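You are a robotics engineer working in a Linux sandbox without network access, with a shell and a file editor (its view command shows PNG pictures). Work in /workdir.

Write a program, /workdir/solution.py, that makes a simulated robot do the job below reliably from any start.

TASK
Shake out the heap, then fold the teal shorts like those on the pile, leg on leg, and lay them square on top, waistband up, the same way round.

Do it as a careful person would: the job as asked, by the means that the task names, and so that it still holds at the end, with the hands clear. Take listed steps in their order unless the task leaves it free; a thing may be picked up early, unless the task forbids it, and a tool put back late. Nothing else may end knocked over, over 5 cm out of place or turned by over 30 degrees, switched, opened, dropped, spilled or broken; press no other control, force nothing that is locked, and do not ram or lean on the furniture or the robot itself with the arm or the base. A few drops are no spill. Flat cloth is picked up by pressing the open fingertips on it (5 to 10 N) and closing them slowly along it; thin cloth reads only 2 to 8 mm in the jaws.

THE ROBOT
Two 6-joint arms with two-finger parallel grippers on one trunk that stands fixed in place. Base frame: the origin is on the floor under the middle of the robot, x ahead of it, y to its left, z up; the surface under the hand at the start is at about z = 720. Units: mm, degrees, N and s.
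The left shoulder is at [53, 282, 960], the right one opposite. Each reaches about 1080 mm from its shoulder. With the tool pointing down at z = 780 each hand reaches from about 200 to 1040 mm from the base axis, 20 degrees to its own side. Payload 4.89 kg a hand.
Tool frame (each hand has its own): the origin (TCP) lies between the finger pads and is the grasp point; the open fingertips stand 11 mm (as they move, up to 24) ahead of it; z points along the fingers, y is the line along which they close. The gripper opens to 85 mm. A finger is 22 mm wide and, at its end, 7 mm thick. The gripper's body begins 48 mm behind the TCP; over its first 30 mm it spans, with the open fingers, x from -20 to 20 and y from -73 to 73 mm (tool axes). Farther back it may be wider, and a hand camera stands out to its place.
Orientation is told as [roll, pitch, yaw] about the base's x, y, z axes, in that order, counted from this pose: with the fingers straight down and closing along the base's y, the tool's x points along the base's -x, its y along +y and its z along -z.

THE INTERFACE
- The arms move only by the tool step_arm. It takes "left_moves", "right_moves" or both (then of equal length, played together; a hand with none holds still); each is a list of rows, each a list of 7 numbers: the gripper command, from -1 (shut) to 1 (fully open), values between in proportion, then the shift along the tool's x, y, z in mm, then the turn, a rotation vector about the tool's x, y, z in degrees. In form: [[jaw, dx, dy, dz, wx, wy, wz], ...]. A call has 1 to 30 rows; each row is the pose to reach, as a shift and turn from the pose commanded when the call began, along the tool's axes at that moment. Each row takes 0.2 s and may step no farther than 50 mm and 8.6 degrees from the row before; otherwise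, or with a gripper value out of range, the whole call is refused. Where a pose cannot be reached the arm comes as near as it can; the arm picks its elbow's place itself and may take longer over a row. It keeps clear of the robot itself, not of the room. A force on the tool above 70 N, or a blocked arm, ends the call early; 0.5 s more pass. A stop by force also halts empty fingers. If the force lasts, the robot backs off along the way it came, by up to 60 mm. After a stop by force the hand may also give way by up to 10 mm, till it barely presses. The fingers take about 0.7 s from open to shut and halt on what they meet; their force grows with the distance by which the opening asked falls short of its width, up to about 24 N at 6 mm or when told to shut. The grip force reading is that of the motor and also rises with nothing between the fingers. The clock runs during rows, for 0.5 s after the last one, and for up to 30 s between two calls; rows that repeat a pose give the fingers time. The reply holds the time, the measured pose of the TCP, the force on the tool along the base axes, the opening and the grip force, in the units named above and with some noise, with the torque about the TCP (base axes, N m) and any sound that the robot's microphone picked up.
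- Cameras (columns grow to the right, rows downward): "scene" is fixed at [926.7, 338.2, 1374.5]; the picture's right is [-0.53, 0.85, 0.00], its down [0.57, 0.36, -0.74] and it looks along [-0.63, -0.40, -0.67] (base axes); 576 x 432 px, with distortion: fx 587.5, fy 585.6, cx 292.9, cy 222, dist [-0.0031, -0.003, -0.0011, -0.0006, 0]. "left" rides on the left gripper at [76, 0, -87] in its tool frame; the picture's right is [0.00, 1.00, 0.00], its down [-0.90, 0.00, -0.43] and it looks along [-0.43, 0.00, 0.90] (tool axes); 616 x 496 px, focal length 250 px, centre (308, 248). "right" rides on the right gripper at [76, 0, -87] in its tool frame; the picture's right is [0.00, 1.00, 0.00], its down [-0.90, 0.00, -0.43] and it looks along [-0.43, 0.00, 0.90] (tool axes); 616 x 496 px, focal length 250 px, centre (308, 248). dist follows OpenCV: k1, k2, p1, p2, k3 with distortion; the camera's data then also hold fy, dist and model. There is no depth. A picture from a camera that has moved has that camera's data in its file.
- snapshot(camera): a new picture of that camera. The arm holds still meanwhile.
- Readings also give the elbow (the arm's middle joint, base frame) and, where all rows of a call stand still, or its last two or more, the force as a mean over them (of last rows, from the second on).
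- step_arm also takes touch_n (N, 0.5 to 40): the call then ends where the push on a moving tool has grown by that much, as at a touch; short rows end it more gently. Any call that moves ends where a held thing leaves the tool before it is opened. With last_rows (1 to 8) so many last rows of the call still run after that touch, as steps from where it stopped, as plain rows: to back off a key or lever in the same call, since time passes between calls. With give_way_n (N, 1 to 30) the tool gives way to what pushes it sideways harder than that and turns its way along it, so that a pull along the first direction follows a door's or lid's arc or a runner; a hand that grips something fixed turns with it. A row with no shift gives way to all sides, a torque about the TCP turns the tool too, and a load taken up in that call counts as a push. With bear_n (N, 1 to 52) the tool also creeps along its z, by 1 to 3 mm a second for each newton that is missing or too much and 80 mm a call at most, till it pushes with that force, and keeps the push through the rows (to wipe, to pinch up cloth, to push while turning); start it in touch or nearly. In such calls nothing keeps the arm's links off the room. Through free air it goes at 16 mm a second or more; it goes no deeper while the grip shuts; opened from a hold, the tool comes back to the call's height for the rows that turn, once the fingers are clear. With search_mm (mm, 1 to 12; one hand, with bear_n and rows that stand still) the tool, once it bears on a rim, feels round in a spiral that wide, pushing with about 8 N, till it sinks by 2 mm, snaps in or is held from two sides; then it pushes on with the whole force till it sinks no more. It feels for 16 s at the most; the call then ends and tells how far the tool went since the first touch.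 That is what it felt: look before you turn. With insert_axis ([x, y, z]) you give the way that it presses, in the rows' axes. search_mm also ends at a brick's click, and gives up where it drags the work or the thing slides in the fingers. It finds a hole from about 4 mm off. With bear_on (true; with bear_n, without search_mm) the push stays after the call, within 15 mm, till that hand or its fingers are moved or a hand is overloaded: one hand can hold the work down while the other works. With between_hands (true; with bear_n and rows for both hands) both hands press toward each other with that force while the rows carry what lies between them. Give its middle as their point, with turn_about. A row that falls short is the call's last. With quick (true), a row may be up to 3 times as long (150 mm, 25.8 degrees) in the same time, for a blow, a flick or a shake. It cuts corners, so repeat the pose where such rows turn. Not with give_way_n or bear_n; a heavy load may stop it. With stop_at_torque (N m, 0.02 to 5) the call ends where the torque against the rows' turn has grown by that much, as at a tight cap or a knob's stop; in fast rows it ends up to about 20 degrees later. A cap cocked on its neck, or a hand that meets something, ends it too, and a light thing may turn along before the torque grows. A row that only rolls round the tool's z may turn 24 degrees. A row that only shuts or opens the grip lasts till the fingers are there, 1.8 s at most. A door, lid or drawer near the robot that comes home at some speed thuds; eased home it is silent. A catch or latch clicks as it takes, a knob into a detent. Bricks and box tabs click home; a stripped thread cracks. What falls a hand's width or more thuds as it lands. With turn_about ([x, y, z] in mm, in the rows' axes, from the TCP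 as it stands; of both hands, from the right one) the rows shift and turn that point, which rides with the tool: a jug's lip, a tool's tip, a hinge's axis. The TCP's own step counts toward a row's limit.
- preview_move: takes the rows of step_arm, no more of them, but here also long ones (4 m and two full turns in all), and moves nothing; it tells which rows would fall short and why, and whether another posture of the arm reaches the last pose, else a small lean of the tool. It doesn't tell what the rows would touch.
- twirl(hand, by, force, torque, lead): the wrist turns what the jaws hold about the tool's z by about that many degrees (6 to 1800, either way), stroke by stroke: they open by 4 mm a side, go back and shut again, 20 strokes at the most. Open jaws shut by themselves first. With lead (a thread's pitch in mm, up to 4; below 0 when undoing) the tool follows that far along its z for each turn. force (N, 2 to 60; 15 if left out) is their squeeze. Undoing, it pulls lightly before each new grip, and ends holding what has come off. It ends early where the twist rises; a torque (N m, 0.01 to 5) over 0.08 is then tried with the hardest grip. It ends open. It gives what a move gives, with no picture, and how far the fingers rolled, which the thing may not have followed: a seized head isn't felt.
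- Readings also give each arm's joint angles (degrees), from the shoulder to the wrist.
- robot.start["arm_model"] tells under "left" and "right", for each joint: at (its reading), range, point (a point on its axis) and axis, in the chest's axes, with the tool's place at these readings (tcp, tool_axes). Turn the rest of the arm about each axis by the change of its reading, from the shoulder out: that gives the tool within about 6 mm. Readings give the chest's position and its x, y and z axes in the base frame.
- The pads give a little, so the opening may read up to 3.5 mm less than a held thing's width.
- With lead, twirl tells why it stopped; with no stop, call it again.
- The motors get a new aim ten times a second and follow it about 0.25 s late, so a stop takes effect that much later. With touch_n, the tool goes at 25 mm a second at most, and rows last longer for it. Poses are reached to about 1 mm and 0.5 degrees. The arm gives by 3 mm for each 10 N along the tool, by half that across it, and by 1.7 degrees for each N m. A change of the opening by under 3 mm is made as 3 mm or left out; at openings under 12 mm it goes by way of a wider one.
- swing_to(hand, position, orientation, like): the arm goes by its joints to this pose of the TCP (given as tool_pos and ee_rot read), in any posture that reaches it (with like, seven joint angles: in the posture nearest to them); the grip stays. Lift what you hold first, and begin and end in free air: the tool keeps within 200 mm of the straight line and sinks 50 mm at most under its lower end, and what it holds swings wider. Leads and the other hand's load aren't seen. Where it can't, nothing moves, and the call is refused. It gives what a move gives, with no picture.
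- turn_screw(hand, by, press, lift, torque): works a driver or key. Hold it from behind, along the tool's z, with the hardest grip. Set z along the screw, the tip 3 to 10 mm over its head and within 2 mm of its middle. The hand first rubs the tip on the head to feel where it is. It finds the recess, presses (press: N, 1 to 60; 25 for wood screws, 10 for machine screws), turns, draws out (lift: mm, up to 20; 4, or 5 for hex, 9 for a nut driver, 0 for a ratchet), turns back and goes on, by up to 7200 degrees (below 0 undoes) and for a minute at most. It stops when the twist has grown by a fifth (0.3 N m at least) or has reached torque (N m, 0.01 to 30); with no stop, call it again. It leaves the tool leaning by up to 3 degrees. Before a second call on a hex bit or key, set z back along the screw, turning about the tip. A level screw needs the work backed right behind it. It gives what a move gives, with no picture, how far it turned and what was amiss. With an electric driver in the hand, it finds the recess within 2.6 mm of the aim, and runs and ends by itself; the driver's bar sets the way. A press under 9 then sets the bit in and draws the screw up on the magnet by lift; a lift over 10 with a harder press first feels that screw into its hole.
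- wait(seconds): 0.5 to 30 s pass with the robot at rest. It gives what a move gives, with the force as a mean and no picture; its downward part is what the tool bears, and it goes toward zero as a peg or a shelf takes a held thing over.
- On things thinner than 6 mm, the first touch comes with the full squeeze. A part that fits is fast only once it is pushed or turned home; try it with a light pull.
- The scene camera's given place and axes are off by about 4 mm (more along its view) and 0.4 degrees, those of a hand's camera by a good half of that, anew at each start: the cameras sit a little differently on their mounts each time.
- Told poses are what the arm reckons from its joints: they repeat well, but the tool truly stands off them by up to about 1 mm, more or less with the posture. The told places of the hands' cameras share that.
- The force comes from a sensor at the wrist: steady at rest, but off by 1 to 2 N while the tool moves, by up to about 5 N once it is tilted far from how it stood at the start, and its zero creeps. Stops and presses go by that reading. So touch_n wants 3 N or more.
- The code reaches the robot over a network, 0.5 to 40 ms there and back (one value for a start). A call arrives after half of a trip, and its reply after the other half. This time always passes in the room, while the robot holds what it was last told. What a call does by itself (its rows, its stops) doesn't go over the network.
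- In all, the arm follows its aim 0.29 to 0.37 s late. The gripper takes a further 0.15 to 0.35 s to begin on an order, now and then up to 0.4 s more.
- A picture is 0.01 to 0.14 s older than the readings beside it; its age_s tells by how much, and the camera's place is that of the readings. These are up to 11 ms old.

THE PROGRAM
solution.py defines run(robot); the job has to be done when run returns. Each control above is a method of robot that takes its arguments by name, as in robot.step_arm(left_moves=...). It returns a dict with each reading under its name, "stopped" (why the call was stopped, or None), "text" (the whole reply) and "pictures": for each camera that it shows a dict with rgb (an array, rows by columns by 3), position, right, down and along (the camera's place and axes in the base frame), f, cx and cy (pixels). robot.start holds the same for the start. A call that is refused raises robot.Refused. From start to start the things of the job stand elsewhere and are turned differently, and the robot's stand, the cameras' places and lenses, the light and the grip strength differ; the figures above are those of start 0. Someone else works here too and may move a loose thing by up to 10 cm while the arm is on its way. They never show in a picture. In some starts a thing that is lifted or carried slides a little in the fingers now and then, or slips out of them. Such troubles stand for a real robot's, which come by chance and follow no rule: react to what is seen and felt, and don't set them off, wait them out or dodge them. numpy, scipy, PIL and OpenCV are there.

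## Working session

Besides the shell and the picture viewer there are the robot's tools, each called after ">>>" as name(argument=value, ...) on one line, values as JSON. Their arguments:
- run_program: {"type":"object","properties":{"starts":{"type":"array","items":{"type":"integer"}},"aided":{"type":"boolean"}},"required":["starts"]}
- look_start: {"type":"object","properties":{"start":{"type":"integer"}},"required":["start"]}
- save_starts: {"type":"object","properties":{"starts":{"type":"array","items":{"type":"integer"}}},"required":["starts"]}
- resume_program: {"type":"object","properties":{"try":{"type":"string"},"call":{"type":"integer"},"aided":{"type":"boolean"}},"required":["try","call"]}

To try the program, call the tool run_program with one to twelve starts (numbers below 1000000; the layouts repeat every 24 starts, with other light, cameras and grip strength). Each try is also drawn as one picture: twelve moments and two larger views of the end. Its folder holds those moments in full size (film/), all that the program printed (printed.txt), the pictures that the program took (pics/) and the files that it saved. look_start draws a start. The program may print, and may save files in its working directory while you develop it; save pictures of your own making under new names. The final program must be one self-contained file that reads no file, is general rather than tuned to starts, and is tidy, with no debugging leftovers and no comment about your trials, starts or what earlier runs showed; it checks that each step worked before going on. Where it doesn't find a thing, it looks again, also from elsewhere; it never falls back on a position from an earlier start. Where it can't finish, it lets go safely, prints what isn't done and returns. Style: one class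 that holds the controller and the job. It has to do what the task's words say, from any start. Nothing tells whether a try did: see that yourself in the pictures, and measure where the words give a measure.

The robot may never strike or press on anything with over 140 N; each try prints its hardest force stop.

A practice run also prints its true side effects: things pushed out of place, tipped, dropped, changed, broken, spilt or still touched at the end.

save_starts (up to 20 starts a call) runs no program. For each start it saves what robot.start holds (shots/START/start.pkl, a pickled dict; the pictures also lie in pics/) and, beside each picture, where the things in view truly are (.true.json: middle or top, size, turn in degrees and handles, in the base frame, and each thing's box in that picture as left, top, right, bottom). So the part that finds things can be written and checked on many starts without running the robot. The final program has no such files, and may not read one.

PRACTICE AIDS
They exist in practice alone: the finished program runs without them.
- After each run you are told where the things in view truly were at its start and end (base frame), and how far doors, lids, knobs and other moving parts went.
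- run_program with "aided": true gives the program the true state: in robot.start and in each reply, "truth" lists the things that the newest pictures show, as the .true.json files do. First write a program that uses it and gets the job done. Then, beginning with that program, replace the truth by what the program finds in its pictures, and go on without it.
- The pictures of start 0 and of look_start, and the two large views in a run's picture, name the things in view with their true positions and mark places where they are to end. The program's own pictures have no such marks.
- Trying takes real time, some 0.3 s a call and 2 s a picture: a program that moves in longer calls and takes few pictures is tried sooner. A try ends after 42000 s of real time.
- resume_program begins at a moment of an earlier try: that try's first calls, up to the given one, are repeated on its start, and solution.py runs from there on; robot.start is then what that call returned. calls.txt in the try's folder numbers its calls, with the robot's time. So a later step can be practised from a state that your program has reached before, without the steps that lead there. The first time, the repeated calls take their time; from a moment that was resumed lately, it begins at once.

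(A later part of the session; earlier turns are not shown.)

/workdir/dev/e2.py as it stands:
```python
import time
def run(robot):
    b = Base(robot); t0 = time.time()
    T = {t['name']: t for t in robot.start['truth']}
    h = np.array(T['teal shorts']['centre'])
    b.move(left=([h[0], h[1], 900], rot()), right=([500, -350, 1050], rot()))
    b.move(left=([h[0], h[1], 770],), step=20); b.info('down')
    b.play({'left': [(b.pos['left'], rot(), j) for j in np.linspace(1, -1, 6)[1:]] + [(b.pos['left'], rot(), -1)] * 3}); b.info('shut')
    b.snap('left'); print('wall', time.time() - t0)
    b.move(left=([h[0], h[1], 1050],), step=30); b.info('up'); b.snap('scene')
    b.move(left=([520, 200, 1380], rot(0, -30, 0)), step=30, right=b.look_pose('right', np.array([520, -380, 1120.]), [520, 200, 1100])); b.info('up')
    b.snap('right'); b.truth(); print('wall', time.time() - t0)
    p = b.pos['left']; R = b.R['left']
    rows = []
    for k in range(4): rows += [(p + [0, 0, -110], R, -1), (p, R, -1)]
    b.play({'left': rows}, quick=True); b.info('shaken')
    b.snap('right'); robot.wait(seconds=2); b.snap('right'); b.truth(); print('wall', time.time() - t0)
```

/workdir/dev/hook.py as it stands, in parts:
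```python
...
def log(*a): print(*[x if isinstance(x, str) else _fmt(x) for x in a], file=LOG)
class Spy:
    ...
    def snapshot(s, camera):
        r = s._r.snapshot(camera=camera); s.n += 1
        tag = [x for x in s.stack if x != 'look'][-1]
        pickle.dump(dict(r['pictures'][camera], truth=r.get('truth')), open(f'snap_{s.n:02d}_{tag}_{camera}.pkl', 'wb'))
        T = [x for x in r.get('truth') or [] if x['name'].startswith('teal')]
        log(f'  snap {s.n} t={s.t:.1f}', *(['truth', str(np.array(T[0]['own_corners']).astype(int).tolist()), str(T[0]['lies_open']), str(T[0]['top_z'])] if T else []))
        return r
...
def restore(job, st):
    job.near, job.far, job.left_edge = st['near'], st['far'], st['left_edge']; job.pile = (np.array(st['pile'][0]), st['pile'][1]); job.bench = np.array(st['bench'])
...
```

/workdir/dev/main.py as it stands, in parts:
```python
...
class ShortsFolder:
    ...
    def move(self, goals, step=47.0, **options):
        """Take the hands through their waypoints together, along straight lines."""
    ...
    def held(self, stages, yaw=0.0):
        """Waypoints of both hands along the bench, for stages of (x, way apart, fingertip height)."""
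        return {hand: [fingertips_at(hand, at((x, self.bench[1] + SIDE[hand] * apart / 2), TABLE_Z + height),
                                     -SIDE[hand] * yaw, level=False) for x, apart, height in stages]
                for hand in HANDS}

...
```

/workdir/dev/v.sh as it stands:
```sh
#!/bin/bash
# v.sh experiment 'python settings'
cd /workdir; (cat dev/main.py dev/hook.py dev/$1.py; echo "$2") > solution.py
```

>>> run_program(starts=[49,51,52,55,56,58,60,61,66,67,70,71], aided=true)

```text
start 49: the program ran to its end; ended at 425 s after 178 calls; force stops 0; side effects: wj shorts is still touched; picture: runs/040_start49/film.png
truly, at the start (base frame, mm): teal shorts middle [766.0, -14.0, 752.0], its own corners (two of the hem, then the upper outer ends) [[776.0, 34.0, 721.0], [665.0, 25.0, 721.0], [648.0, -89.0, 725.0], [786.0, -112.0, 723.0]], the middle of its top edge [687.0, -39.0, 721.0], 18% lying open; folded grey shorts middle [599.0, -413.0, 744.0], turned -98.0 degrees; folded blue shorts middle [588.0, -410.0, 728.0], turned -99.0 degrees
truly, at the end (base frame, mm): teal shorts middle [702.0, -82.0, 1139.0], its own corners (two of the hem, then the upper outer ends) [[713.0, -161.0, 846.0], [685.0, -46.0, 1546.0], [713.0, -172.0, 1116.0], [704.0, -14.0, 901.0]], the middle of its top edge [792.0, -83.0, 1011.0], 12% lying open; folded grey shorts middle [599.0, -413.0, 744.0], turned -98.0 degrees; folded blue shorts middle [588.0, -410.0, 728.0], turned -99.0 degrees
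Trying again: an arm fell short of its goal
EXC time cap

start 51: the program ran to its end; ended at 422 s after 184 calls; force stops 0; side effects: wj shorts is still touched; picture: runs/040_start51/film.png
truly, at the start (base frame, mm): teal shorts middle [543.0, 215.0, 752.0], its own corners (two of the hem, then the upper outer ends) [[573.0, 254.0, 721.0], [469.0, 294.0, 721.0], [405.0, 197.0, 725.0], [520.0, 118.0, 723.0]], the middle of its top edge [462.0, 226.0, 721.0], 18% lying open; folded grey shorts middle [409.0, -184.0, 744.0], turned -85.0 degrees; folded blue shorts middle [400.0, -186.0, 728.0], turned -86.0 degrees
truly, at the end (base frame, mm): teal shorts middle [548.0, 326.0, 1157.0], its own corners (two of the hem, then the upper outer ends) [[493.0, 530.0, 927.0], [488.0, 114.0, 932.0], [547.0, 140.0, 1357.0], [553.0, 480.0, 1372.0]], the middle of its top edge [594.0, 317.0, 1328.0], 13% lying open
Trying again: the arms can't reach the left side of the shorts
EXC time cap

start 52: the program ran to its end; ended at 421 s after 189 calls; force stops 2, the hardest at 159 N; side effects: wj shorts is still touched; picture: runs/040_start52/film.png
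truly, at the start (base frame, mm): teal shorts middle [577.0, 3.0, 752.0], its own corners (two of the hem, then the upper outer ends) [[582.0, 53.0, 721.0], [473.0, 32.0, 721.0], [469.0, -84.0, 725.0], [608.0, -92.0, 723.0]], the middle of its top edge [502.0, -30.0, 721.0], 18% lying open; folded grey shorts middle [309.0, -433.0, 744.0], turned -89.0 degrees
truly, at the end (base frame, mm): teal shorts middle [519.0, 83.0, 727.0], its own corners (two of the hem, then the upper outer ends) [[306.0, -218.0, 737.0], [340.0, 348.0, 735.0], [702.0, 289.0, 724.0], [742.0, -73.0, 736.0]], the middle of its top edge [740.0, 107.0, 722.0], 70% lying open; folded blue shorts middle [298.0, -439.0, 728.0], turned -90.0 degrees; folded grey shorts middle [309.0, -436.0, 744.0], turned -90.0 degrees
Trying again: stopped in row 15 (right hand): the force on the tool passed its limit at 159 N (the readings are from after the stop); the commanded pose is now the measured one
Trying again: stopped in row 15 (right hand): the force on the tool passed its limit at 109 N (the readings are from after the stop); the commanded pose is now the measured one
Trying again: a corner of the shorts lies at the pile
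Trying again: a corner of the shorts lies at the pile
EXC time cap

start 55: the program ran to its end; ended at 287 s after 120 calls; force stops 0; side effects: none; picture: runs/040_start55/film.png
truly, at the start (base frame, mm): teal shorts middle [567.0, -66.0, 752.0], its own corners (two of the hem, then the upper outer ends) [[585.0, -20.0, 721.0], [474.0, -10.0, 721.0], [438.0, -120.0, 725.0], [570.0, -166.0, 723.0]], the middle of its top edge [485.0, -77.0, 721.0], 18% lying open; folded grey shorts middle [373.0, -434.0, 744.0], turned -88.0 degrees; folded blue shorts middle [363.0, -438.0, 728.0], turned -89.0 degrees
truly, at the end (base frame, mm): teal shorts middle [350.0, -416.0, 763.0], its own corners (two of the hem, then the upper outer ends) [[454.0, -558.0, 764.0], [416.0, -594.0, 759.0], [494.0, -471.0, 770.0], [483.0, -434.0, 757.0]], the middle of its top edge [493.0, -291.0, 777.0], 31% lying open; folded grey shorts middle [373.0, -434.0, 744.0], turned -88.0 degrees; folded blue shorts middle [363.0, -438.0, 728.0], turned -89.0 degrees

start 56: the program ran to its end; ended at 421 s after 176 calls; force stops 0; side effects: wj shorts is still touched; picture: runs/040_start56/film.png
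truly, at the start (base frame, mm): teal shorts middle [562.0, 10.0, 752.0], its own corners (two of the hem, then the upper outer ends) [[571.0, 59.0, 721.0], [460.0, 48.0, 721.0], [445.0, -67.0, 725.0], [584.0, -87.0, 723.0]], the middle of its top edge [483.0, -16.0, 721.0], 18% lying open; folded grey shorts middle [366.0, -404.0, 744.0], turned -91.0 degrees; folded blue shorts middle [354.0, -410.0, 728.0], turned -92.0 degrees
truly, at the end (base frame, mm): teal shorts middle [519.0, 97.0, 1158.0], its own corners (two of the hem, then the upper outer ends) [[484.0, -117.0, 930.0], [564.0, 340.0, 929.0], [536.0, 279.0, 1369.0], [528.0, -73.0, 1381.0]], the middle of its top edge [560.0, 97.0, 1355.0], 13% lying open
Trying again: stopped in row 12 (left hand): the arm was blocked (arm near the other arm); the commanded pose is now the measured one
While letting go: an arm fell short of its goal
Trying again: stopped in row 15 (left hand): the held thing left the tool; the commanded pose is now the measured one
EXC time cap

start 58: the program ran to its end; ended at 241 s after 105 calls; force stops 0; side effects: none; picture: runs/040_start58/film.png
truly, at the start (base frame, mm): teal shorts middle [561.0, 138.0, 752.0], its own corners (two of the hem, then the upper outer ends) [[575.0, 185.0, 721.0], [463.0, 186.0, 721.0], [437.0, 73.0, 725.0], [573.0, 39.0, 723.0]], the middle of its top edge [480.0, 119.0, 721.0], 18% lying open; folded grey shorts middle [366.0, -259.0, 744.0], turned -76.0 degrees; folded blue shorts middle [356.0, -256.0, 728.0], turned -77.0 degrees
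truly, at the end (base frame, mm): teal shorts middle [346.0, -234.0, 763.0], its own corners (two of the hem, then the upper outer ends) [[460.0, -366.0, 754.0], [453.0, -340.0, 773.0], [499.0, -201.0, 754.0], [482.0, -262.0, 769.0]], the middle of its top edge [450.0, -90.0, 776.0], 31% lying open; folded grey shorts middle [366.0, -259.0, 744.0], turned -76.0 degrees; folded blue shorts middle [356.0, -256.0, 728.0], turned -77.0 degrees

start 60: the program ran to its end; ended at 422 s after 188 calls; force stops 0; side effects: wj shorts is still touched; picture: runs/040_start60/film.png
truly, at the start (base frame, mm): teal shorts middle [595.0, -290.0, 752.0], its own corners (two of the hem, then the upper outer ends) [[603.0, -241.0, 721.0], [493.0, -254.0, 721.0], [480.0, -369.0, 725.0], [619.0, -387.0, 723.0]], the middle of its top edge [517.0, -318.0, 721.0], 18% lying open; folded grey shorts middle [463.0, -694.0, 744.0], turned -75.0 degrees; folded blue shorts middle [452.0, -691.0, 728.0], turned -76.0 degrees
truly, at the end (base frame, mm): teal shorts middle [672.0, -20.0, 1443.0], its own corners (two of the hem, then the upper outer ends) [[621.0, 1.0, 1272.0], [646.0, -13.0, 1291.0], [718.0, -75.0, 1363.0], [688.0, -74.0, 1374.0]], the middle of its top edge [776.0, 66.0, 1394.0], 11% lying open
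Trying again: the fingers did not catch the cloth
Trying again: the fingers did not catch the cloth
Trying again: stopped in row 3 (right hand): the held thing left the tool; the commanded pose is now the measured one
While letting go: stopped in row 1 (right hand): the held thing left the tool; the commanded pose is now the measured one
Trying again: the fingers did not catch the cloth
EXC time cap

start 61: the program ran to its end; ended at 170 s after 74 calls; force stops 0; side effects: none; picture: runs/040_start61/film.png
truly, at the start (base frame, mm): teal shorts middle [617.0, -28.0, 752.0], its own corners (two of the hem, then the upper outer ends) [[620.0, 22.0, 721.0], [511.0, -2.0, 721.0], [510.0, -118.0, 725.0], [650.0, -122.0, 723.0]], the middle of its top edge [542.0, -63.0, 721.0], 18% lying open; folded grey shorts middle [468.0, -489.0, 744.0], turned -100.0 degrees; folded blue shorts middle [459.0, -484.0, 728.0], turned -101.0 degrees
truly, at the end (base frame, mm): teal shorts middle [454.0, -466.0, 763.0], its own corners (two of the hem, then the upper outer ends) [[509.0, -633.0, 752.0], [525.0, -642.0, 767.0], [586.0, -531.0, 755.0], [568.0, -529.0, 781.0]], the middle of its top edge [610.0, -367.0, 775.0], 30% lying open; folded grey shorts middle [468.0, -489.0, 744.0], turned -100.0 degrees; folded blue shorts middle [459.0, -484.0, 728.0], turned -101.0 degrees

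start 66: the program ran to its end; ended at 424 s after 179 calls; force stops 0; side effects: wj shorts is still touched; picture: runs/040_start66/film.png
truly, at the start (base frame, mm): teal shorts middle [680.0, 356.0, 752.0], its own corners (two of the hem, then the upper outer ends) [[692.0, 404.0, 721.0], [581.0, 400.0, 721.0], [559.0, 287.0, 725.0], [696.0, 257.0, 723.0]], the middle of its top edge [600.0, 334.0, 721.0], 18% lying open; folded grey shorts middle [554.0, -70.0, 744.0], turned -92.0 degrees; folded blue shorts middle [543.0, -74.0, 728.0], turned -93.0 degrees
truly, at the end (base frame, mm): teal shorts middle [640.0, 246.0, 1106.0], its own corners (two of the hem, then the upper outer ends) [[638.0, 213.0, 1517.0], [649.0, 213.0, 839.0], [632.0, 249.0, 851.0], [656.0, 313.0, 1064.0]], the middle of its top edge [555.0, 259.0, 950.0], 11% lying open; folded grey shorts middle [554.0, -70.0, 744.0], turned -92.0 degrees; folded blue shorts middle [543.0, -74.0, 728.0], turned -93.0 degrees
Trying again: stopped in row 9 (left hand): the arm was blocked (arm near the other arm); the commanded pose is now the measured one
EXC time cap

start 67: the program ran to its end; ended at 254 s after 109 calls; force stops 0; side effects: none; picture: runs/040_start67/film.png
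truly, at the start (base frame, mm): teal shorts middle [577.0, 116.0, 752.0], its own corners (two of the hem, then the upper outer ends) [[568.0, 164.0, 721.0], [469.0, 113.0, 721.0], [498.0, 1.0, 725.0], [634.0, 33.0, 723.0]], the middle of its top edge [514.0, 62.0, 721.0], 18% lying open
truly, at the end (base frame, mm): teal shorts middle [311.0, -292.0, 763.0], its own corners (two of the hem, then the upper outer ends) [[405.0, -428.0, 766.0], [407.0, -445.0, 754.0], [439.0, -367.0, 764.0], [459.0, -294.0, 763.0]], the middle of its top edge [444.0, -181.0, 775.0], 31% lying open; folded grey shorts middle [335.0, -306.0, 744.0], turned -83.0 degrees; folded blue shorts middle [326.0, -306.0, 728.0], turned -84.0 degrees

start 70: the program ran to its end; ended at 422 s after 173 calls; force stops 0; side effects: wj shorts is still touched; picture: runs/040_start70/film.png
truly, at the start (base frame, mm): teal shorts middle [784.0, 21.0, 752.0], its own corners (two of the hem, then the upper outer ends) [[802.0, 67.0, 721.0], [691.0, 77.0, 721.0], [655.0, -32.0, 725.0], [786.0, -79.0, 723.0]], the middle of its top edge [702.0, 10.0, 721.0], 18% lying open; folded grey shorts middle [660.0, -373.0, 744.0], turned -87.0 degrees; folded blue shorts middle [650.0, -377.0, 728.0], turned -88.0 degrees
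truly, at the end (base frame, mm): teal shorts middle [654.0, 133.0, 728.0], its own corners (two of the hem, then the upper outer ends) [[456.0, 418.0, 729.0], [469.0, -150.0, 754.0], [841.0, -68.0, 727.0], [874.0, 290.0, 739.0]], the middle of its top edge [874.0, 116.0, 733.0], 70% lying open; folded grey shorts middle [660.0, -373.0, 744.0], turned -87.0 degrees; folded blue shorts middle [650.0, -377.0, 728.0], turned -88.0 degrees
Trying again: stopped in row 12 (left hand): the held thing left the tool; the commanded pose is now the measured one
EXC time cap

start 71: the program ran to its end; ended at 339 s after 154 calls; force stops 2, the hardest at 105 N; side effects: none; picture: runs/040_start71/film.png
truly, at the start (base frame, mm): teal shorts middle [508.0, 73.0, 752.0], its own corners (two of the hem, then the upper outer ends) [[505.0, 123.0, 721.0], [400.0, 85.0, 721.0], [414.0, -30.0, 725.0], [553.0, -16.0, 723.0]], the middle of its top edge [439.0, 28.0, 721.0], 18% lying open; folded grey shorts middle [366.0, -304.0, 744.0], turned -93.0 degrees; folded blue shorts middle [355.0, -307.0, 728.0], turned -94.0 degrees
truly, at the end (base frame, mm): teal shorts middle [345.0, -296.0, 763.0], its own corners (two of the hem, then the upper outer ends) [[424.0, -434.0, 761.0], [399.0, -452.0, 754.0], [475.0, -353.0, 783.0], [488.0, -341.0, 762.0]], the middle of its top edge [496.0, -197.0, 773.0], 29% lying open; folded grey shorts middle [367.0, -314.0, 744.0], turned -91.0 degrees; folded blue shorts middle [356.0, -318.0, 728.0], turned -92.0 degrees
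Trying again: stopped in row 3 (left hand): the force on the tool passed its limit at 91 N (the readings are from after the stop); the commanded pose is now the measured one
Trying again: stopped in row 16 (right hand): the force on the tool passed its limit at 105 N (the readings are from after the stop); the commanded pose is now the measured one
Trying again: the fingers did not catch the cloth
```

```bash
cd /workdir; cat dev/dig.py; python3 dev/dig.py 040 2>&1 | cut -c1-1500
```

```text
import re,glob,sys
V={}
for d in sorted(glob.glob(f'runs/{sys.argv[1]}_*')):
    out=[]; snap=None; v=None
    for l in open(d+'/log.txt'):
        m=re.match(r'  snap (\d+) t=(\d+)',l)
        if m: snap=int(m.group(1)); t=m.group(2)
        for k,n in ((' shake_out (','SO'),(' take_both_legs (','B'),(' lay_by_waist (','W'),(' draw_leg_in (','IN'),(' smooth_edge (','SM'),(' fold_leg_on_leg (','FOLD'),(' lay_on_pile (','PILE'),(' let_go (','|')):
            if k in l: out.append(n)
        if l.startswith('VARIANT'): v=l[8:-1]; out.append('<'+v+'>')
        m=re.match(r'  fit (\w+) .*, ([\d.]+)\)',l)
        if m: out.append(f'{m.group(1)[:2]}[{snap-1}:{m.group(2)}]'); V.setdefault(v,[]).append(f'{d}/snap_{snap-1:02d}_*')
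        if 'find_waist' in l and '-> None' in l: out.append(f'({snap-1})')
        m=re.match(r'[\d.-]+ (\w+) RAISED (.*)',l)
        if m and (not out or not out[-1].startswith('!')): out.append('!'+m.group(1)+':'+m.group(2)[:45])
    print(d[9:],' '.join(out),'t',t)
open('/tmp/variants.txt','w').write(' '.join(x for v in sorted(V,key=str) for x in V[v])); print({v:len(x) for v,x in sorted(V.items(),key=str)})
start49 SO B W FL[12:21] !fold_leg_on_leg:an arm fell short of its goal | HA[14:139] FL[14:322] SO W FL[21:88] SO (24) B W FL[28:60] !shake:time cap t 412
start51 SO B W FL[12:35] SO (15) B W FL[19:12] IN !fold_leg_on_leg:the arms can't reach the left side of the sho | HA[23:151] FL[23:159] SO W FL[28:62] B !lay_by_waist:time cap t 408
start52 SO B (10) B (12) SO (15) !pinch_tips:stopped in row 15 (right hand): the force on  | (17) !pinch_tips:stopped in row 15 (right hand): the force on  | (19) SO !pinch_tips:a corner of the shorts lies at the pile | !pinch_tips:a corner of the shorts lies at the pile | SO (31) !lay_by_ends:time cap t 395
start55 SO (8) B (10) B (12) SO W FL[17:15] FOLD HA[19:15] PILE FO[22:22] t 286
start56 SO (8) B W FL[12:17] FOLD HA[14:11] !lay_on_pile:stopped in row 12 (left hand): the arm was bl | HA[18:315] !shake_and_trail:stopped in row 15 (left hand): the held thing | SO (26) B W FL[30:34] B !lay_by_waist:time cap t 405
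start58 SO B (10) B W FL[14:16] FOLD HA[16:21] SM HA[18:25] PILE FO[21:24] t 240
start60 SO B W FL[12:13] FOLD HA[14:30] FL[14:344] !pinch_tips:the fingers did not catch the cloth | !pinch_tips:the fingers did not catch the cloth | !pinch_tips:stopped in row 3 (right hand): the held thing | !pinch_tips:the fingers did not catch the cloth | !shake_and_trail:time cap t 405
start61 SO W FL[10:13] FOLD HA[12:12] PILE FO[15:22] t 170
start66 SO (8) B W FL[12:34] B !lay_by_waist:stopped in row 9 (left hand): the arm was blo | FL[16:365] SO SO B (26) B (28) !shake:time cap t 411
start67 SO SO W FL[13:11] FOLD HA[15:11] SM HA[17:14] SM HA[19:26] PILE FO[22:25] t 253
start70 !shake_and_trail:stopped in row 12 (left hand): the held thing | SO SO SO (20) B (22) B W FL[26:75] !lay_by_ends:time cap t 399
start71 SO !pinch_tips:stopped in row 3 (left hand): the force on th | SO B (15) !pinch_tips:stopped in row 16 (right hand): the force on  | (17) !pinch_tips:the fingers did not catch the cloth | (19) B W FL[23:11] FOLD HA[25:16] PILE FO[28:15] t 338
{None: 38}
```

```bash
cd /workdir; cat dev/om.py; for s in 52 71; do echo == $s; grep -v "^  snap\|preview" runs/040_start$s/log.txt | cut -c1-230 | head -60; done
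```

```text
import sys,glob; sys.path.insert(0,'/workdir/dev')
from viz import *
# om.py cols res files...  ortho montage centred on the camera
cols=int(sys.argv[1]); res=float(sys.argv[2]); ims=[]
for f in sys.argv[3:]:
    p=load(f); c=p['position'][:2]
    T=[t for t in (p.get('truth') or []) if t['name'].startswith('teal')]
    if T: c=np.array(T[0]['centre'][:2])
    xr=(c[0]-380,c[0]+380); yr=(c[1]-400,c[1]+400)
    im=ortho(p,xr,yr,724,res,100)[:int(760/res),:int(800/res)].copy()
    for t in T:
        for n,q in zip(['O1','O2','W1','W2'],t['own_corners']):
            u=(int((yr[1]-q[1])/res),int((xr[1]-q[0])/res)); cv2.circle(im,u,3,(255,0,255),1); cv2.putText(im,n,(u[0]+4,u[1]),0,0.4,(255,0,255),1)
    cv2.putText(im,f.split('/')[-2][-7:]+' '+f.split('/')[-1][5:-4],(30,28),0,0.5,(255,255,255),1); ims.append(im)
while len(ims)%cols: ims.append(np.zeros_like(ims[0]))
cv2.imwrite('/workdir/pics/m.png',np.vstack([np.hstack(ims[i:i+cols]) for i in range(0,len(ims),cols)]))
== 52
0.0-5.0 survey () -> [559, -9]
  STATE {'near': 161.0, 'far': 915.0, 'left_edge': 527.1920792079209, 'pile': ([179.3, -281.8], 0.0), 'bench': [830.0, 74.2]}
5.0-15.8 pick_up (left, [559, -9]) -> None w (3.60, 85)
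19.8-23.3 shake ((left), 4) -> None w (3.90, 85)
15.8-29.3 shake_and_trail (left) -> None
29.3-32.1 far_tip (left) -> ([610, 135], -109)
  bear l [613, 144, 749] F[1, -1, 8] w3.1
37.9-42.3 pinch_tips ({left:([610, 135], -109)}) -> None
46.8-50.4 shake ((left), 4) -> None w (2.80, 85)
42.3-56.4 shake_and_trail (left) -> None
56.4-59.2 far_tip (left) -> ([705, -148], -81)
  bear r [704, -136, 747] F[-1, 3, 8] w2.8
59.2-63.4 pinch_tips ({right:([705, -148], -81)}) -> None
68.2-70.0 shake ((left, right), 3, (100, 0, -105)) -> None w (2.80, 2.80)
71.3-74.4 shake ((left, right)) -> None w (2.80, 2.80)
63.4-83.2 lay_by_ends (570, True) -> None
5.0-83.2 shake_out ([559, -9]) -> None
  bear l [319, 380, 748] F[1, -2, 8] w10.1 r [674, -29, 748] F[-4, 1, 12] w4.5
86.5-92.0 pinch_tips ({left:([311, 386], 115), right:([684, -28], -0.03)}) -> None
96.7-98.5 shake ((left, right), 3, (100, 0, -105)) -> None w (10, 4.50)
99.9-102.8 shake ((left, right)) -> None w (10, 4.50)
92.0-111.3 lay_by_ends (559, True) -> None
86.5-111.3 take_both_legs (<(32592, 2)>) -> None
114.6-114.6 find_waist (<(33671, 2)>) -> None
  bear l [294, 362, 748] F[3, -3, 9] w2.8 r [287, -206, 748] F[1, 2, 9] w4.5
114.6-120.7 pinch_tips ({left:([280, 362], 136), right:([279, -213], -136)}) -> None
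125.1-128.3 shake ((left, right)) -> None w (2.80, 3.90)
120.7-136.7 lay_by_ends (570, False) -> None
114.6-136.7 take_both_legs (<(33671, 2)>) -> None
140.0-140.0 find_waist (<(33374, 2)>) -> None
  bear l [284, -236, 750] F[2, 1, 10] w6.4
141.5-147.1 pinch_tips ({left:([277, -241], -146)}) -> None
152.0-155.7 shake ((left), 4) -> None w (5.30, 85)
147.1-161.7 shake_and_trail (left) -> None
161.7-164.8 far_tip (left) -> ([659, -138], -87)
  bear r [660, -128, 752] F[2, 0, 11] w5.6
164.8-169.0 pinch_tips ({right:([659, -138], -87)}) -> None
173.6-175.4 shake ((left, right), 3, (100, 0, -105)) -> None w (5.30, 2.80)
176.8-179.9 shake ((left, right)) -> None w (5.30, 2.80)
169.0-189.1 lay_by_ends (570, True) -> None
140.0-189.1 shake_out (None, <(33374, 2)>) -> None
192.5-192.5 find_waist (<(32724, 2)>) -> None
  !! pinch_tips stopped in row 15 (right hand): the force on the tool passed its limit at 159 N (the readings are from after the stop); the commanded pose is now the measured one
192.5-196.3 pinch_tips RAISED stopped in row 15 (right hand): the force on the tool passed its limit at 159 N (the readings are from after the stop); the commanded pose is now the measured one
192.5-196.3 take_both_legs RAISED stopped in row 15 (right hand): the force on the tool passed its limit at 159 N (the readings are from after the stop); the commanded pose is now the measured one
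196.3-204.1 let_go () -> None
207.7-207.7 find_waist (<(32797, 2)>) -> None
  !! pinch_tips stopped in row 15 (right hand): the force on the tool passed its limit at 109 N (the readings are from after the stop); the commanded pose is now the measured one
207.7-211.6 pinch_tips RAISED stopped in row 15 (right hand): the force on the tool passed its limit at 109 N (the readings are from after the stop); the commanded pose is now the measured one
207.7-211.6 take_both_legs RAISED stopped in row 15 (right hand): the force on the tool passed its limit at 109 N (the readings are from after the stop); the commanded pose is now the measured one
211.6-218.6 let_go () -> None
221.4-221.4 find_waist (<(32822, 2)>) -> None
  bear l [331, -242, 746] F[0, 2, 7] w3.1
222.7-228.4 pinch_tips ({left:([327, -251], -107)}) -> None
233.1-236.7 shake ((left), 4) -> None w (2.80, 85)
228.4-242.7 shake_and_trail (left) -> None
242.7-245.5 far_tip (left) -> ([636, -174], -125)
  bear r [642, -165, 748] F[2, 2, 8] w4.5
245.5-251.0 pinch_tips ({right:([636, -174], -125)}) -> None
255.6-257.6 shake ((left, right), 3, (100, 0, -105)) -> None w (2.80, 3.90)
== 71
0.0-5.2 survey () -> [527, 84]
  STATE {'near': 161.0, 'far': 915.0, 'left_edge': 583.6705882352942, 'pile': ([241.4, -144.6], -4.0), 'bench': [830.0, 200.0]}
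5.2-15.6 pick_up (left, [527, 84]) -> None w (4.20, 85)
19.5-23.5 shake ((left), 4) -> None w (4.20, 85)
15.6-29.6 shake_and_trail (left) -> None
29.6-32.3 far_tip (left) -> ([607, 158], -121)
  bear l [614, 168, 746] F[1, 2, 10] w2.3
38.6-44.2 pinch_tips ({left:([607, 158], -121)}) -> None
48.7-52.6 shake ((left), 4) -> None w (2.30, 85)
44.2-58.7 shake_and_trail (left) -> None
58.7-61.4 far_tip (left) -> ([766, -132], -79)
  bear r [765, -121, 748] F[0, 1, 8] w2.7
61.4-66.2 pinch_tips ({right:([766, -132], -79)}) -> None
71.2-73.1 shake ((left, right), 3, (100, 0, -105)) -> None w (2.30, 2.70)
74.6-77.6 shake ((left, right)) -> None w (2.30, 2.70)
66.2-87.2 lay_by_ends (570, True) -> None
5.2-87.2 shake_out ([527, 84]) -> None
  !! pinch_tips stopped in row 3 (left hand): the force on the tool passed its limit at 91 N (the readings are from after the stop); the commanded pose is now the measured one
  bear l [330, 494, 747] F[-3, -1, 60] w3.0 r [757, 17, 747] F[-1, -1, 2] w3.4
90.5-96.2 pinch_tips RAISED stopped in row 3 (left hand): the force on the tool passed its limit at 91 N (the readings are from after the stop); the commanded pose is now the measured one
90.5-96.2 take_both_legs RAISED stopped in row 3 (left hand): the force on the tool passed its limit at 91 N (the readings are from after the stop); the commanded pose is now the measured one
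96.2-108.5 let_go () -> None
  bear l [508, -42, 747] F[1, 2, 7] w2.7
112.7-118.3 pinch_tips ({left:([501, -52], -117)}) -> None
122.8-126.5 shake ((left), 4) -> None w (2.70, 85)
118.3-133.5 shake_and_trail (left) -> None
133.5-136.3 far_tip (left) -> ([744, -114], -76)
  bear r [743, -102, 746] F[1, 1, 8] w3.0
136.3-140.9 pinch_tips ({right:([744, -114], -76)}) -> None
146.1-147.9 shake ((left, right), 3, (100, 0, -105)) -> None w (2.70, 3.00)
149.4-152.3 shake ((left, right)) -> None w (2.70, 3.00)
140.9-161.9 lay_by_ends (570, True) -> None
111.5-161.9 shake_out (None, <(20506, 2)>) -> None
  bear l [698, 384, 746] F[-2, 0, 9] w2.7 r [301, -94, 746] F[1, 2, 10] w2.7
165.2-170.8 pinch_tips ({left:([707, 390], 22), right:([296, -102], -126)}) -> None
176.5-179.6 shake ((left, right), 3, (100, 0, -105)) -> None w (2.70, 2.70)
181.1-184.1 shake ((left, right)) -> None w (2.70, 2.70)
170.8-193.5 lay_by_ends (570, True) -> None
165.2-193.5 take_both_legs (<(34207, 2)>) -> None
196.8-196.8 find_waist (<(38727, 2)>) -> None
  !! pinch_tips stopped in row 16 (right hand): the force on the tool passed its limit at 105 N (the readings are from after the stop); the commanded pose is now the measured one
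196.8-200.9 pinch_tips RAISED stopped in row 16 (right hand): the force on the tool passed its limit at 105 N (the readings are from after the stop); the commanded pose is now the measured one
196.8-200.9 take_both_legs RAISED stopped in row 16 (right hand): the force on the tool passed its limit at 105 N (the readings are from after the stop); the commanded pose is now the measured one
200.9-208.3 let_go () -> None
211.2-211.2 find_waist (<(38713, 2)>) -> None
  bear l [314, -116, 747] F[0, 2, 8] w0.0
213.4-223.8 pinch_tips RAISED the fingers did not catch the cloth
211.2-223.8 shake_out RAISED the fingers did not catch the cloth
223.8-233.9 let_go () -> None
236.8-236.8 find_waist (<(39064, 2)>) -> None
  bear l [313, 507, 749] F[1, -1, 7] w2.7 r [308, -110, 746] F[0, 1, 14] w2.7
236.8-243.0 pinch_tips ({left:([303, 515], 119), right:([301, -118], -128)}) -> None
247.6-250.6 shake ((left, right)) -> None w (2.70, 2.70)
243.0-260.2 lay_by_ends (570, False) -> None
236.8-260.2 take_both_legs (<(39064, 2)>) -> None
263.6-263.6 find_waist (<(41961, 2)>) -> (2.38, {left:[711, 373], right:[726, 10]})
  bear l [702, 357, 747] F[-2, 0, 8] w8.7 r [716, 26, 747] F[1, 1, 7] w3.4
275.3-278.6 shake ((left, right)) -> None w (8.40, 3.40)
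263.6-289.3 lay_by_waist (2.38, {left:[711, 373], right:[726, 10]}) -> None
  fit FLAT ([842, 192], 0.76, 11)
```

```bash
cd /workdir; r=runs/040_start; f() { for n in "${@:2}"; do ls $r$1/snap_$(printf %02d $n)_*; done; }; python3 dev/om.py 5 2.2 $(f 49 24) $(f 51 15) $(f 52 10 12 15 31) $(f 55 8 10 12) $(f 56 8 26) $(f 58 10) $(f 66 8 26 28) $(f 70 20 22) $(f 71 15)
```

```text
(no output)
```

View /workdir/pics/m.png

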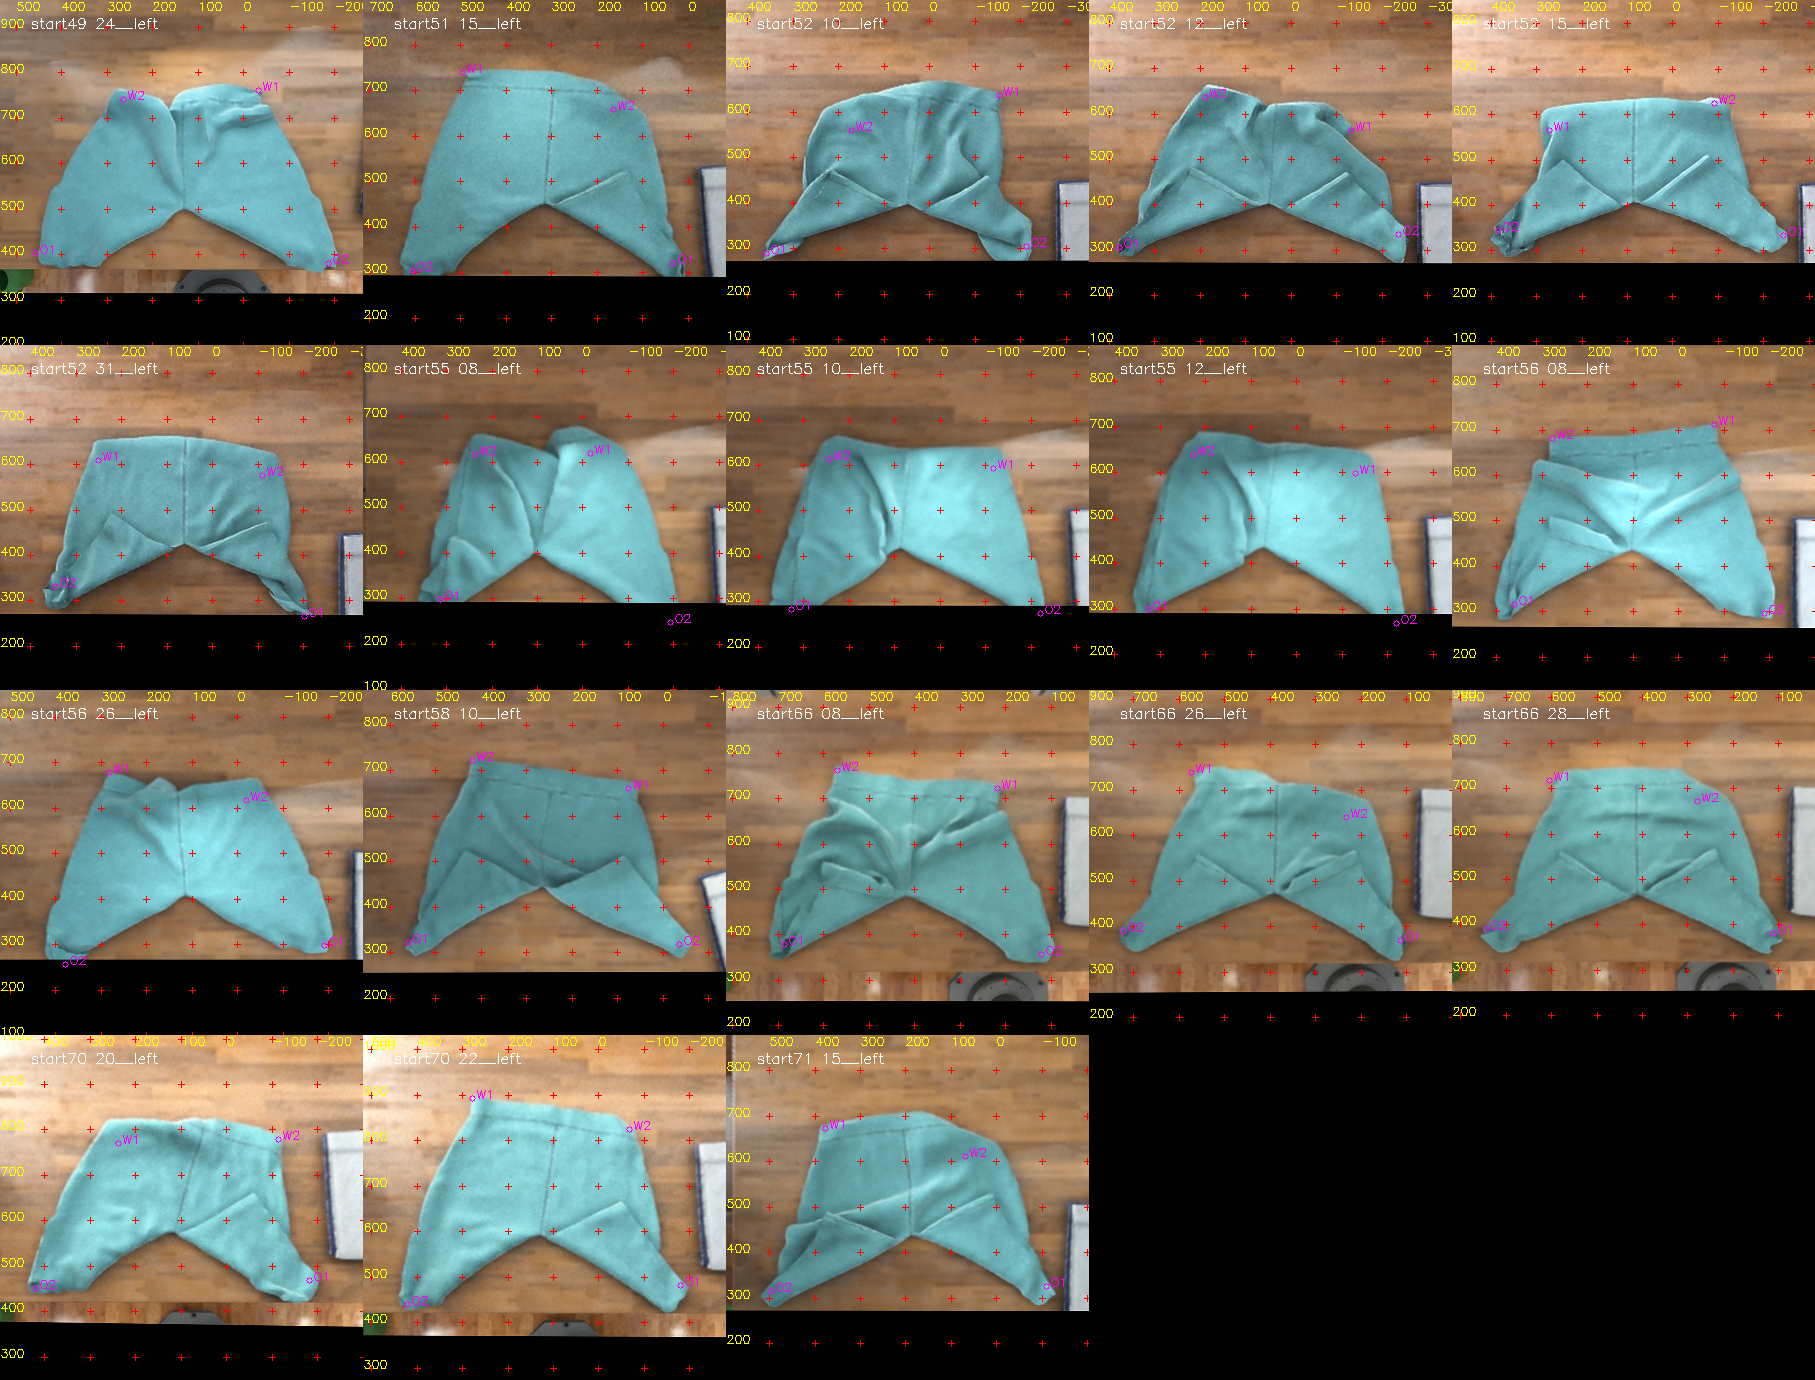

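```bash
cd /workdir; r=runs/040_start; f() { for n in "${@:2}"; do ls $r$1/snap_$(printf %02d $n)_*; done; }; python3 dev/om.py 5 2.2 $(f 49 12 21 28) $(f 51 12 19 28) $(f 56 30) $(f 60 12 14) $(f 66 12) $(f 70 26) $(f 55 17) $(f 58 14) $(f 56 12)  $(f 67 13); cat dev/x2.py dev/x3.py | cut -c1-260; grep -l quick dev/e*.py dev/x*.py
```

```text
CAP = 235
def waist_variant(job, angle, corners, top, low):
    if top: job.pinch({h: job.grip_at(h, place([(-9, SIDE[h] * 17)], corners[h], angle)[0], angle - SIDE[h] * np.array([90, 70, 50])) for h in HANDS}, 50.0)
    else: job.pinch({h: job.grip_at(h, place([(-20, SIDE[h] * 8)], corners[h], angle)[0], angle - SIDE[h] * np.array([0, 20, 40])) for h in HANDS}, 55.0)
    yaw = 90 if top else 0; w = np.linalg.norm(corners['left'] - corners['right']) - (36 if top else 40)
    back = min(560, job.bench[0] - 270); ahead = min(110, 930 - job.bench[0])
    if low:
        job.carry([(130, w, 200), (300, w, 370), (440, w, 410), (back, w, 400), (back, w, 400), (back, w, 400)], yaw, 35)
    else:
        job.carry([(120, w, 200), (300, w, 590)], yaw); job.shake(HANDS, 2); job.carry([(back, w, 480)], yaw, 35)
    job.carry([(back - 40, w, 400), (back - 370, w, 90), (-ahead, w, 20)], yaw, 40)
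    job.release(HANDS)
def dev_job(job):
    spot = job.survey(); job.shake_out(spot); k = {1: 0, 2: 1, 4: 2, 5: 3, 6: 0, 7: 1, 8: 2, 9: 3, 11: 0, 14: 1, 15: 2, 16: 3}
    import os; k = int(round(job.robot.start['left_tool_pos'][0] + job.robot.start['right_tool_pos'][1])) % 4; n = 0; was = False
    while n < 2:
        cloth = job.look_at_bench(); waist = job.find_waist(cloth)
        if was or waist is None:
            if was: fit_shape(FLAT, cloth, job.bench + (100, 0), 0); n += 1
            if n < 2: job.take_both_legs(cloth)
            was = False
        else:
            v = (k + 3 * n) % 4 if k in (0, 2) else (k + n) % 4; log('VARIANT', 'top' if v & 1 else 'side', 'low' if v & 2 else 'shake')
            waist_variant(job, *waist[1:], v & 1, v & 2); was = True
def fold_path2(hand, source, target, angle, down, skew, least, amp, lead):
    along, inside = 25 - skew * 0.2, 8 + skew * 0.1
    turn = -down * skew
    start = place([(-down * along, inside)], source, angle)[0]
    end = place([(-down * along, -inside)], target, angle)[0] + 14 * direction(angle + 90 - turn)
    path = []
    for part in np.linspace(0, 1, 10):
        phase = np.pi * part + lead * np.sin(np.pi * part)
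        height = 18 + 0.27 * np.linalg.norm(end - start) * np.sin(phase)
        tip = at(start + (end - start) * (1 - np.cos(phase)) / 2, TABLE_Z + height)
        path.append(fingertips_at(hand, tip, angle + turn * np.cos(phase), int(least + amp * np.sin(phase)), level=part == 0))
    return start, path
def lean_of(a): return round(np.degrees(np.arccos(min(1, -a[2, 2]))))
def dev_job(job):
    import re
    job.near, job.far, job.left_edge = 160, 1300, 900; job.pile = (np.array([300., -260]), 0)
    job.move({'left': ((700, 330, 1000), 0., 55.), 'right': ((400, -300, 900), 0., 55.)})
    for b in [(780, 75), (815, 145), (815, 200), (800, 270), (880, 110), (930, 135), (815, -125), (780, 0)]:
        b = np.array(b, float); W = (b + (0, 183), b - (0, 183), 0, 1); H = (b + (-465, 303), b + (-465, -303), 0, -1)
        for swap in ((0, 1) if b[1] < 50 else (0,)):
          wh, hh = HANDS[::-1] if swap else HANDS
          for skew, least in ((0, 0), (30, 15), (55, 25)):
            out = []
            for wl in (0, 25):
              for amp, lead in ((0, 0), (30, 0), (45, 0), (30, .35)):
                plan = {wh: fold_path2(wh, *W, 0, wl, 0, 0), hh: fold_path2(hh, *H, skew, least if not swap else 0, amp, lead)}
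                g = {}
                for h, (_, path) in plan.items():
                    p, a = path[0]
                    g[h] = [(p + (0, 0, 80) if h == 'left' else np.array([p[0], -300, 900]), a, 55.), (p + (0, 0, 55), a, 55.)] + path
                t = job.robot._r.preview_move(**job.rows(job.waypoints(g)))['text']
                rows = sorted({int(x) for m in re.findall(r'fall short: row ([\d, ]+)', t) for x in re.findall(r'\d+', m)})
                out.append('ok' if not rows else ('A' if 'other arm' in t else 'R') + f'{rows[0]}-{rows[-1]}')
            log(b, 'swap' if swap else '', f'skew{skew} least{least}', 'leans', *[f'{lean_of(p[0][1])}/{lean_of(p[-1][1])}' for _, p in plan.values()], '|', *out[:4], '|', *out[4:])
dev/e2.py
```

View /workdir/pics/m.png

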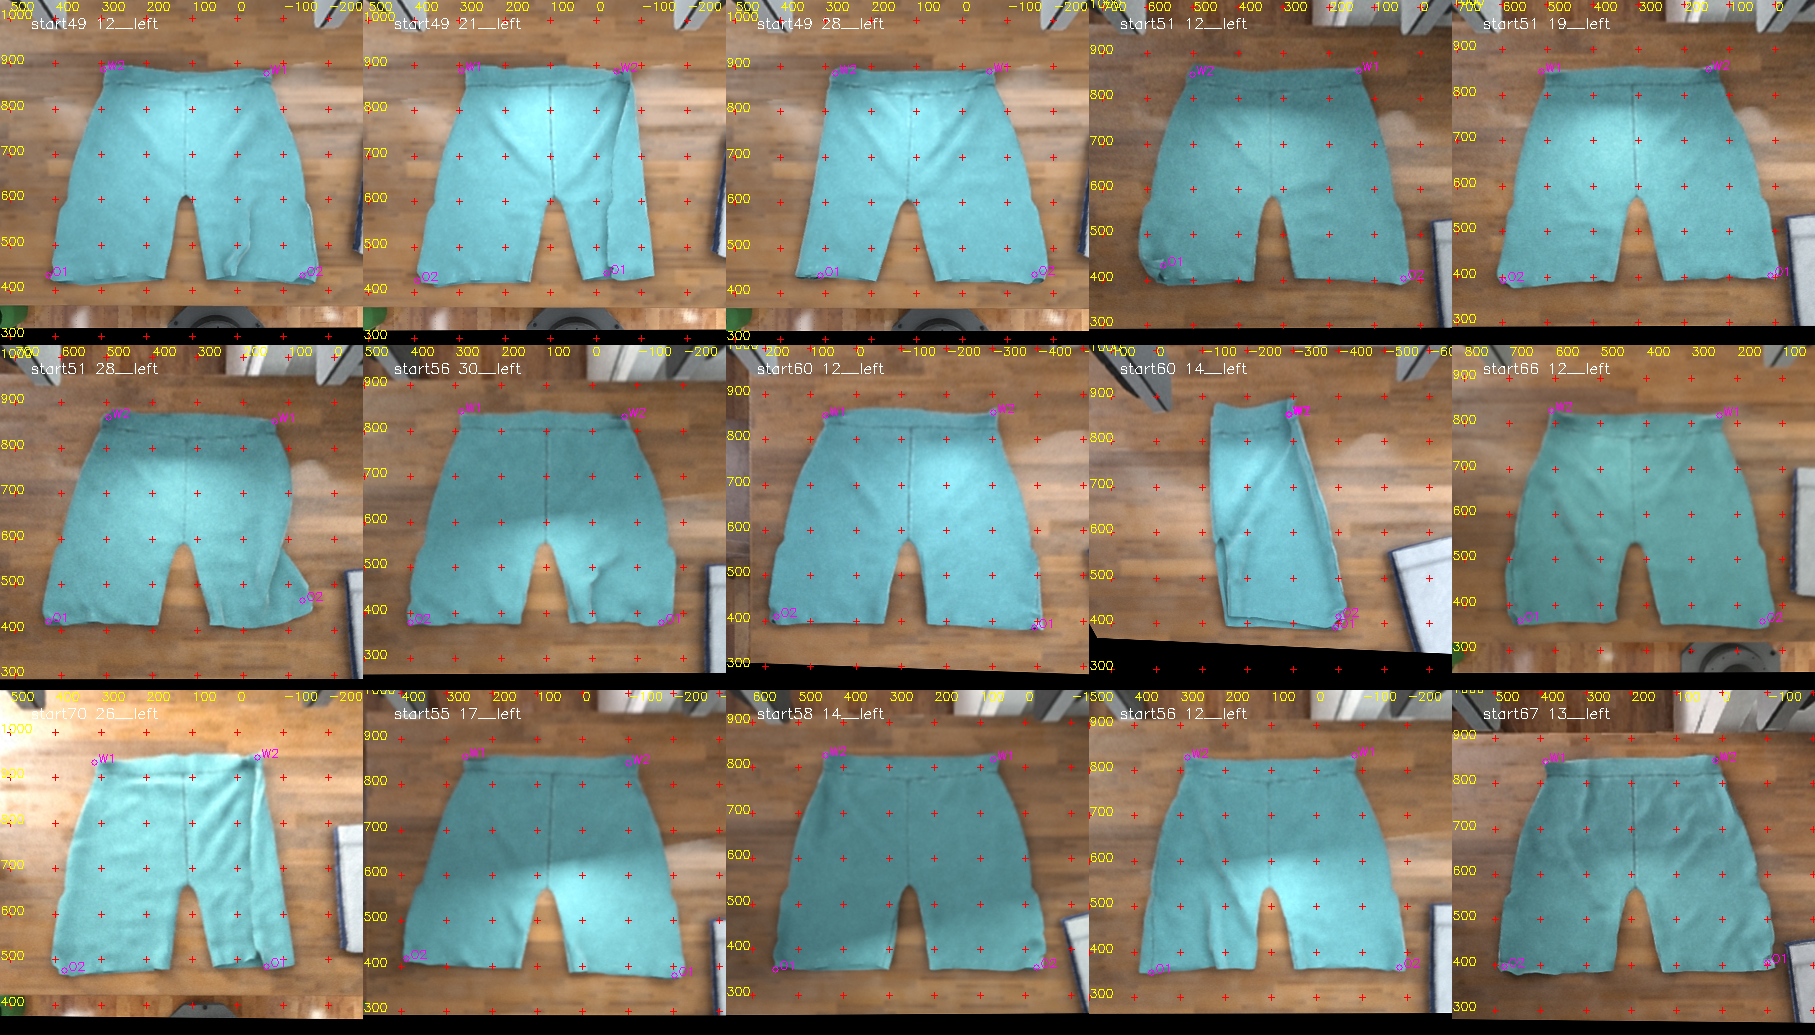

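```bash
cd /workdir; grep -v "^  snap\|preview" runs/040_start55/log.txt | cut -c1-200 | head -30; sed -n 25,62p runs/040_start55/calls.txt | tr '\n' ';'; grep -n "quick" dev/e2.py | cut -c1-200
```

```text
0.0-5.0 survey () -> [553, -75]
  STATE {'near': 160.0, 'far': 947.0, 'left_edge': 480.8, 'pile': ([232.9, -286.5], 1.0), 'bench': [850.0, 74.2]}
5.0-15.7 pick_up (left, [553, -75]) -> None w (3.60, 85)
19.4-23.4 shake ((left), 4) -> None w (3.60, 85)
15.7-29.2 shake_and_trail (left) -> None
29.2-33.0 far_tip (left) -> ([702, 103], -76)
  bear l [699, 113, 748] F[-2, 1, 6] w4.0
39.8-44.5 pinch_tips ({left:([702, 103], -76)}) -> None
49.0-52.5 shake ((left), 4) -> None w (3.20, 85)
44.5-58.4 shake_and_trail (left) -> None
58.4-61.2 far_tip (left) -> ([753, -166], -84)
  bear r [753, -154, 746] F[1, 2, 8] w3.2
61.2-65.8 pinch_tips ({right:([753, -166], -84)}) -> None
70.8-72.7 shake ((left, right), 3, (100, 0, -105)) -> None w (3.20, 3.20)
74.2-77.0 shake ((left, right)) -> None w (3.20, 3.20)
65.8-86.8 lay_by_ends (570, True) -> None
5.0-86.8 shake_out ([553, -75]) -> None
90.1-90.1 find_waist (<(36749, 2)>) -> None
  bear l [312, 358, 750] F[1, -2, 8] w2.8 r [302, -197, 746] F[1, 0, 5] w3.2
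90.1-96.2 pinch_tips ({left:([299, 361], 125), right:([297, -204], -129)}) -> None
100.7-104.7 shake ((left, right)) -> None w (2.80, 3.20)
96.2-114.2 lay_by_ends (565, False) -> None
90.1-114.2 take_both_legs (<(36749, 2)>) -> None
118.4-118.4 find_waist (<(37989, 2)>) -> None
  bear l [307, 370, 748] F[1, -1, 1] w2.8 r [303, -217, 748] F[2, 2, 8] w2.4
118.4-125.3 pinch_tips ({left:([297, 372], 130), right:([297, -226], -129)}) -> None
130.0-133.4 shake ((left, right)) -> None w (2.80, 2.40)
125.3-142.1 lay_by_ends (570, False) -> None
118.4-142.1 take_both_legs (<(37989, 2)>) -> None
145.3-145.3 find_waist (<(38979, 2)>) -> None
25 61.2 s step_arm;26 61.2 s snapshot;27 63.9 s step_arm;28 65.8 s step_arm;29 67.0 s step_arm;30 70.8 s step_arm;31 72.7 s step_arm;32 74.2 s step_arm;33 77.0 s step_arm;34 82.8 s step_arm;35 84.6 s step_arm;36 86.8 s step_arm;37 90.1 s step_arm;38 90.1 s snapshot;39 90.1 s snapshot;40 93.9 s step_arm;41 96.2 s step_arm;42 97.4 s step_arm;43 100.7 s step_arm;44 104.7 s step_arm;45 110.4 s step_arm;46 112.0 s step_arm;47 114.2 s step_arm;48 118.4 s step_arm;49 118.4 s snapshot;50 118.4 s snapshot;51 122.4 s step_arm;52 125.3 s step_arm;53 126.7 s step_arm;54 130.0 s step_arm;55 133.4 s step_arm;56 139.1 s step_arm;57 140.7 s step_arm;58 142.1 s step_arm;59 145.3 s step_arm;60 145.3 s snapshot;61 145.4 s snapshot;62 147.5 s step_arm;16:    b.play({'left': rows}, quick=True); b.info('shaken')
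```

```bash
cd /workdir; cat > dev/x5.py <<'E'
ST = {55: {'near': 160.0, 'far': 947.0, 'left_edge': 480.8, 'pile': ([232.9, -286.5], 1.0), 'bench': [850.0, 74.2]}}
def tr(r):
    T = [x for x in r.get('truth') or [] if x['name'].startswith('teal')]
    return (np.array(T[0]['own_corners']).astype(int).tolist(), np.array(T[0].get('top_middle', T[0]['centre'])).astype(int).tolist()) if T else None
def dyn(job):
    restore(job, ST[NO]); R = job.robot._r
    log(str([x for x in R.start['truth'] if x['name'].startswith('teal')]))
    job.move(job.held([(700, 565, 600)]))
    for k in range(3): r = R.snapshot(camera='scene'); log(r.get('t', 0.), str(tr(r))); time.sleep(0.2)
    job.move(job.held([(550, 565, 600)]), step=151, quick=True); log('moved', job.reading['t'], str(tr(job.reading)))
    for k in range(12): r = R.snapshot(camera='scene'); log(str(r.get('t')), str(tr(r))); time.sleep(0.1)
E
dev/v.sh x5 "NO=55; dev_job=dyn"
```

```text
(no output)
```

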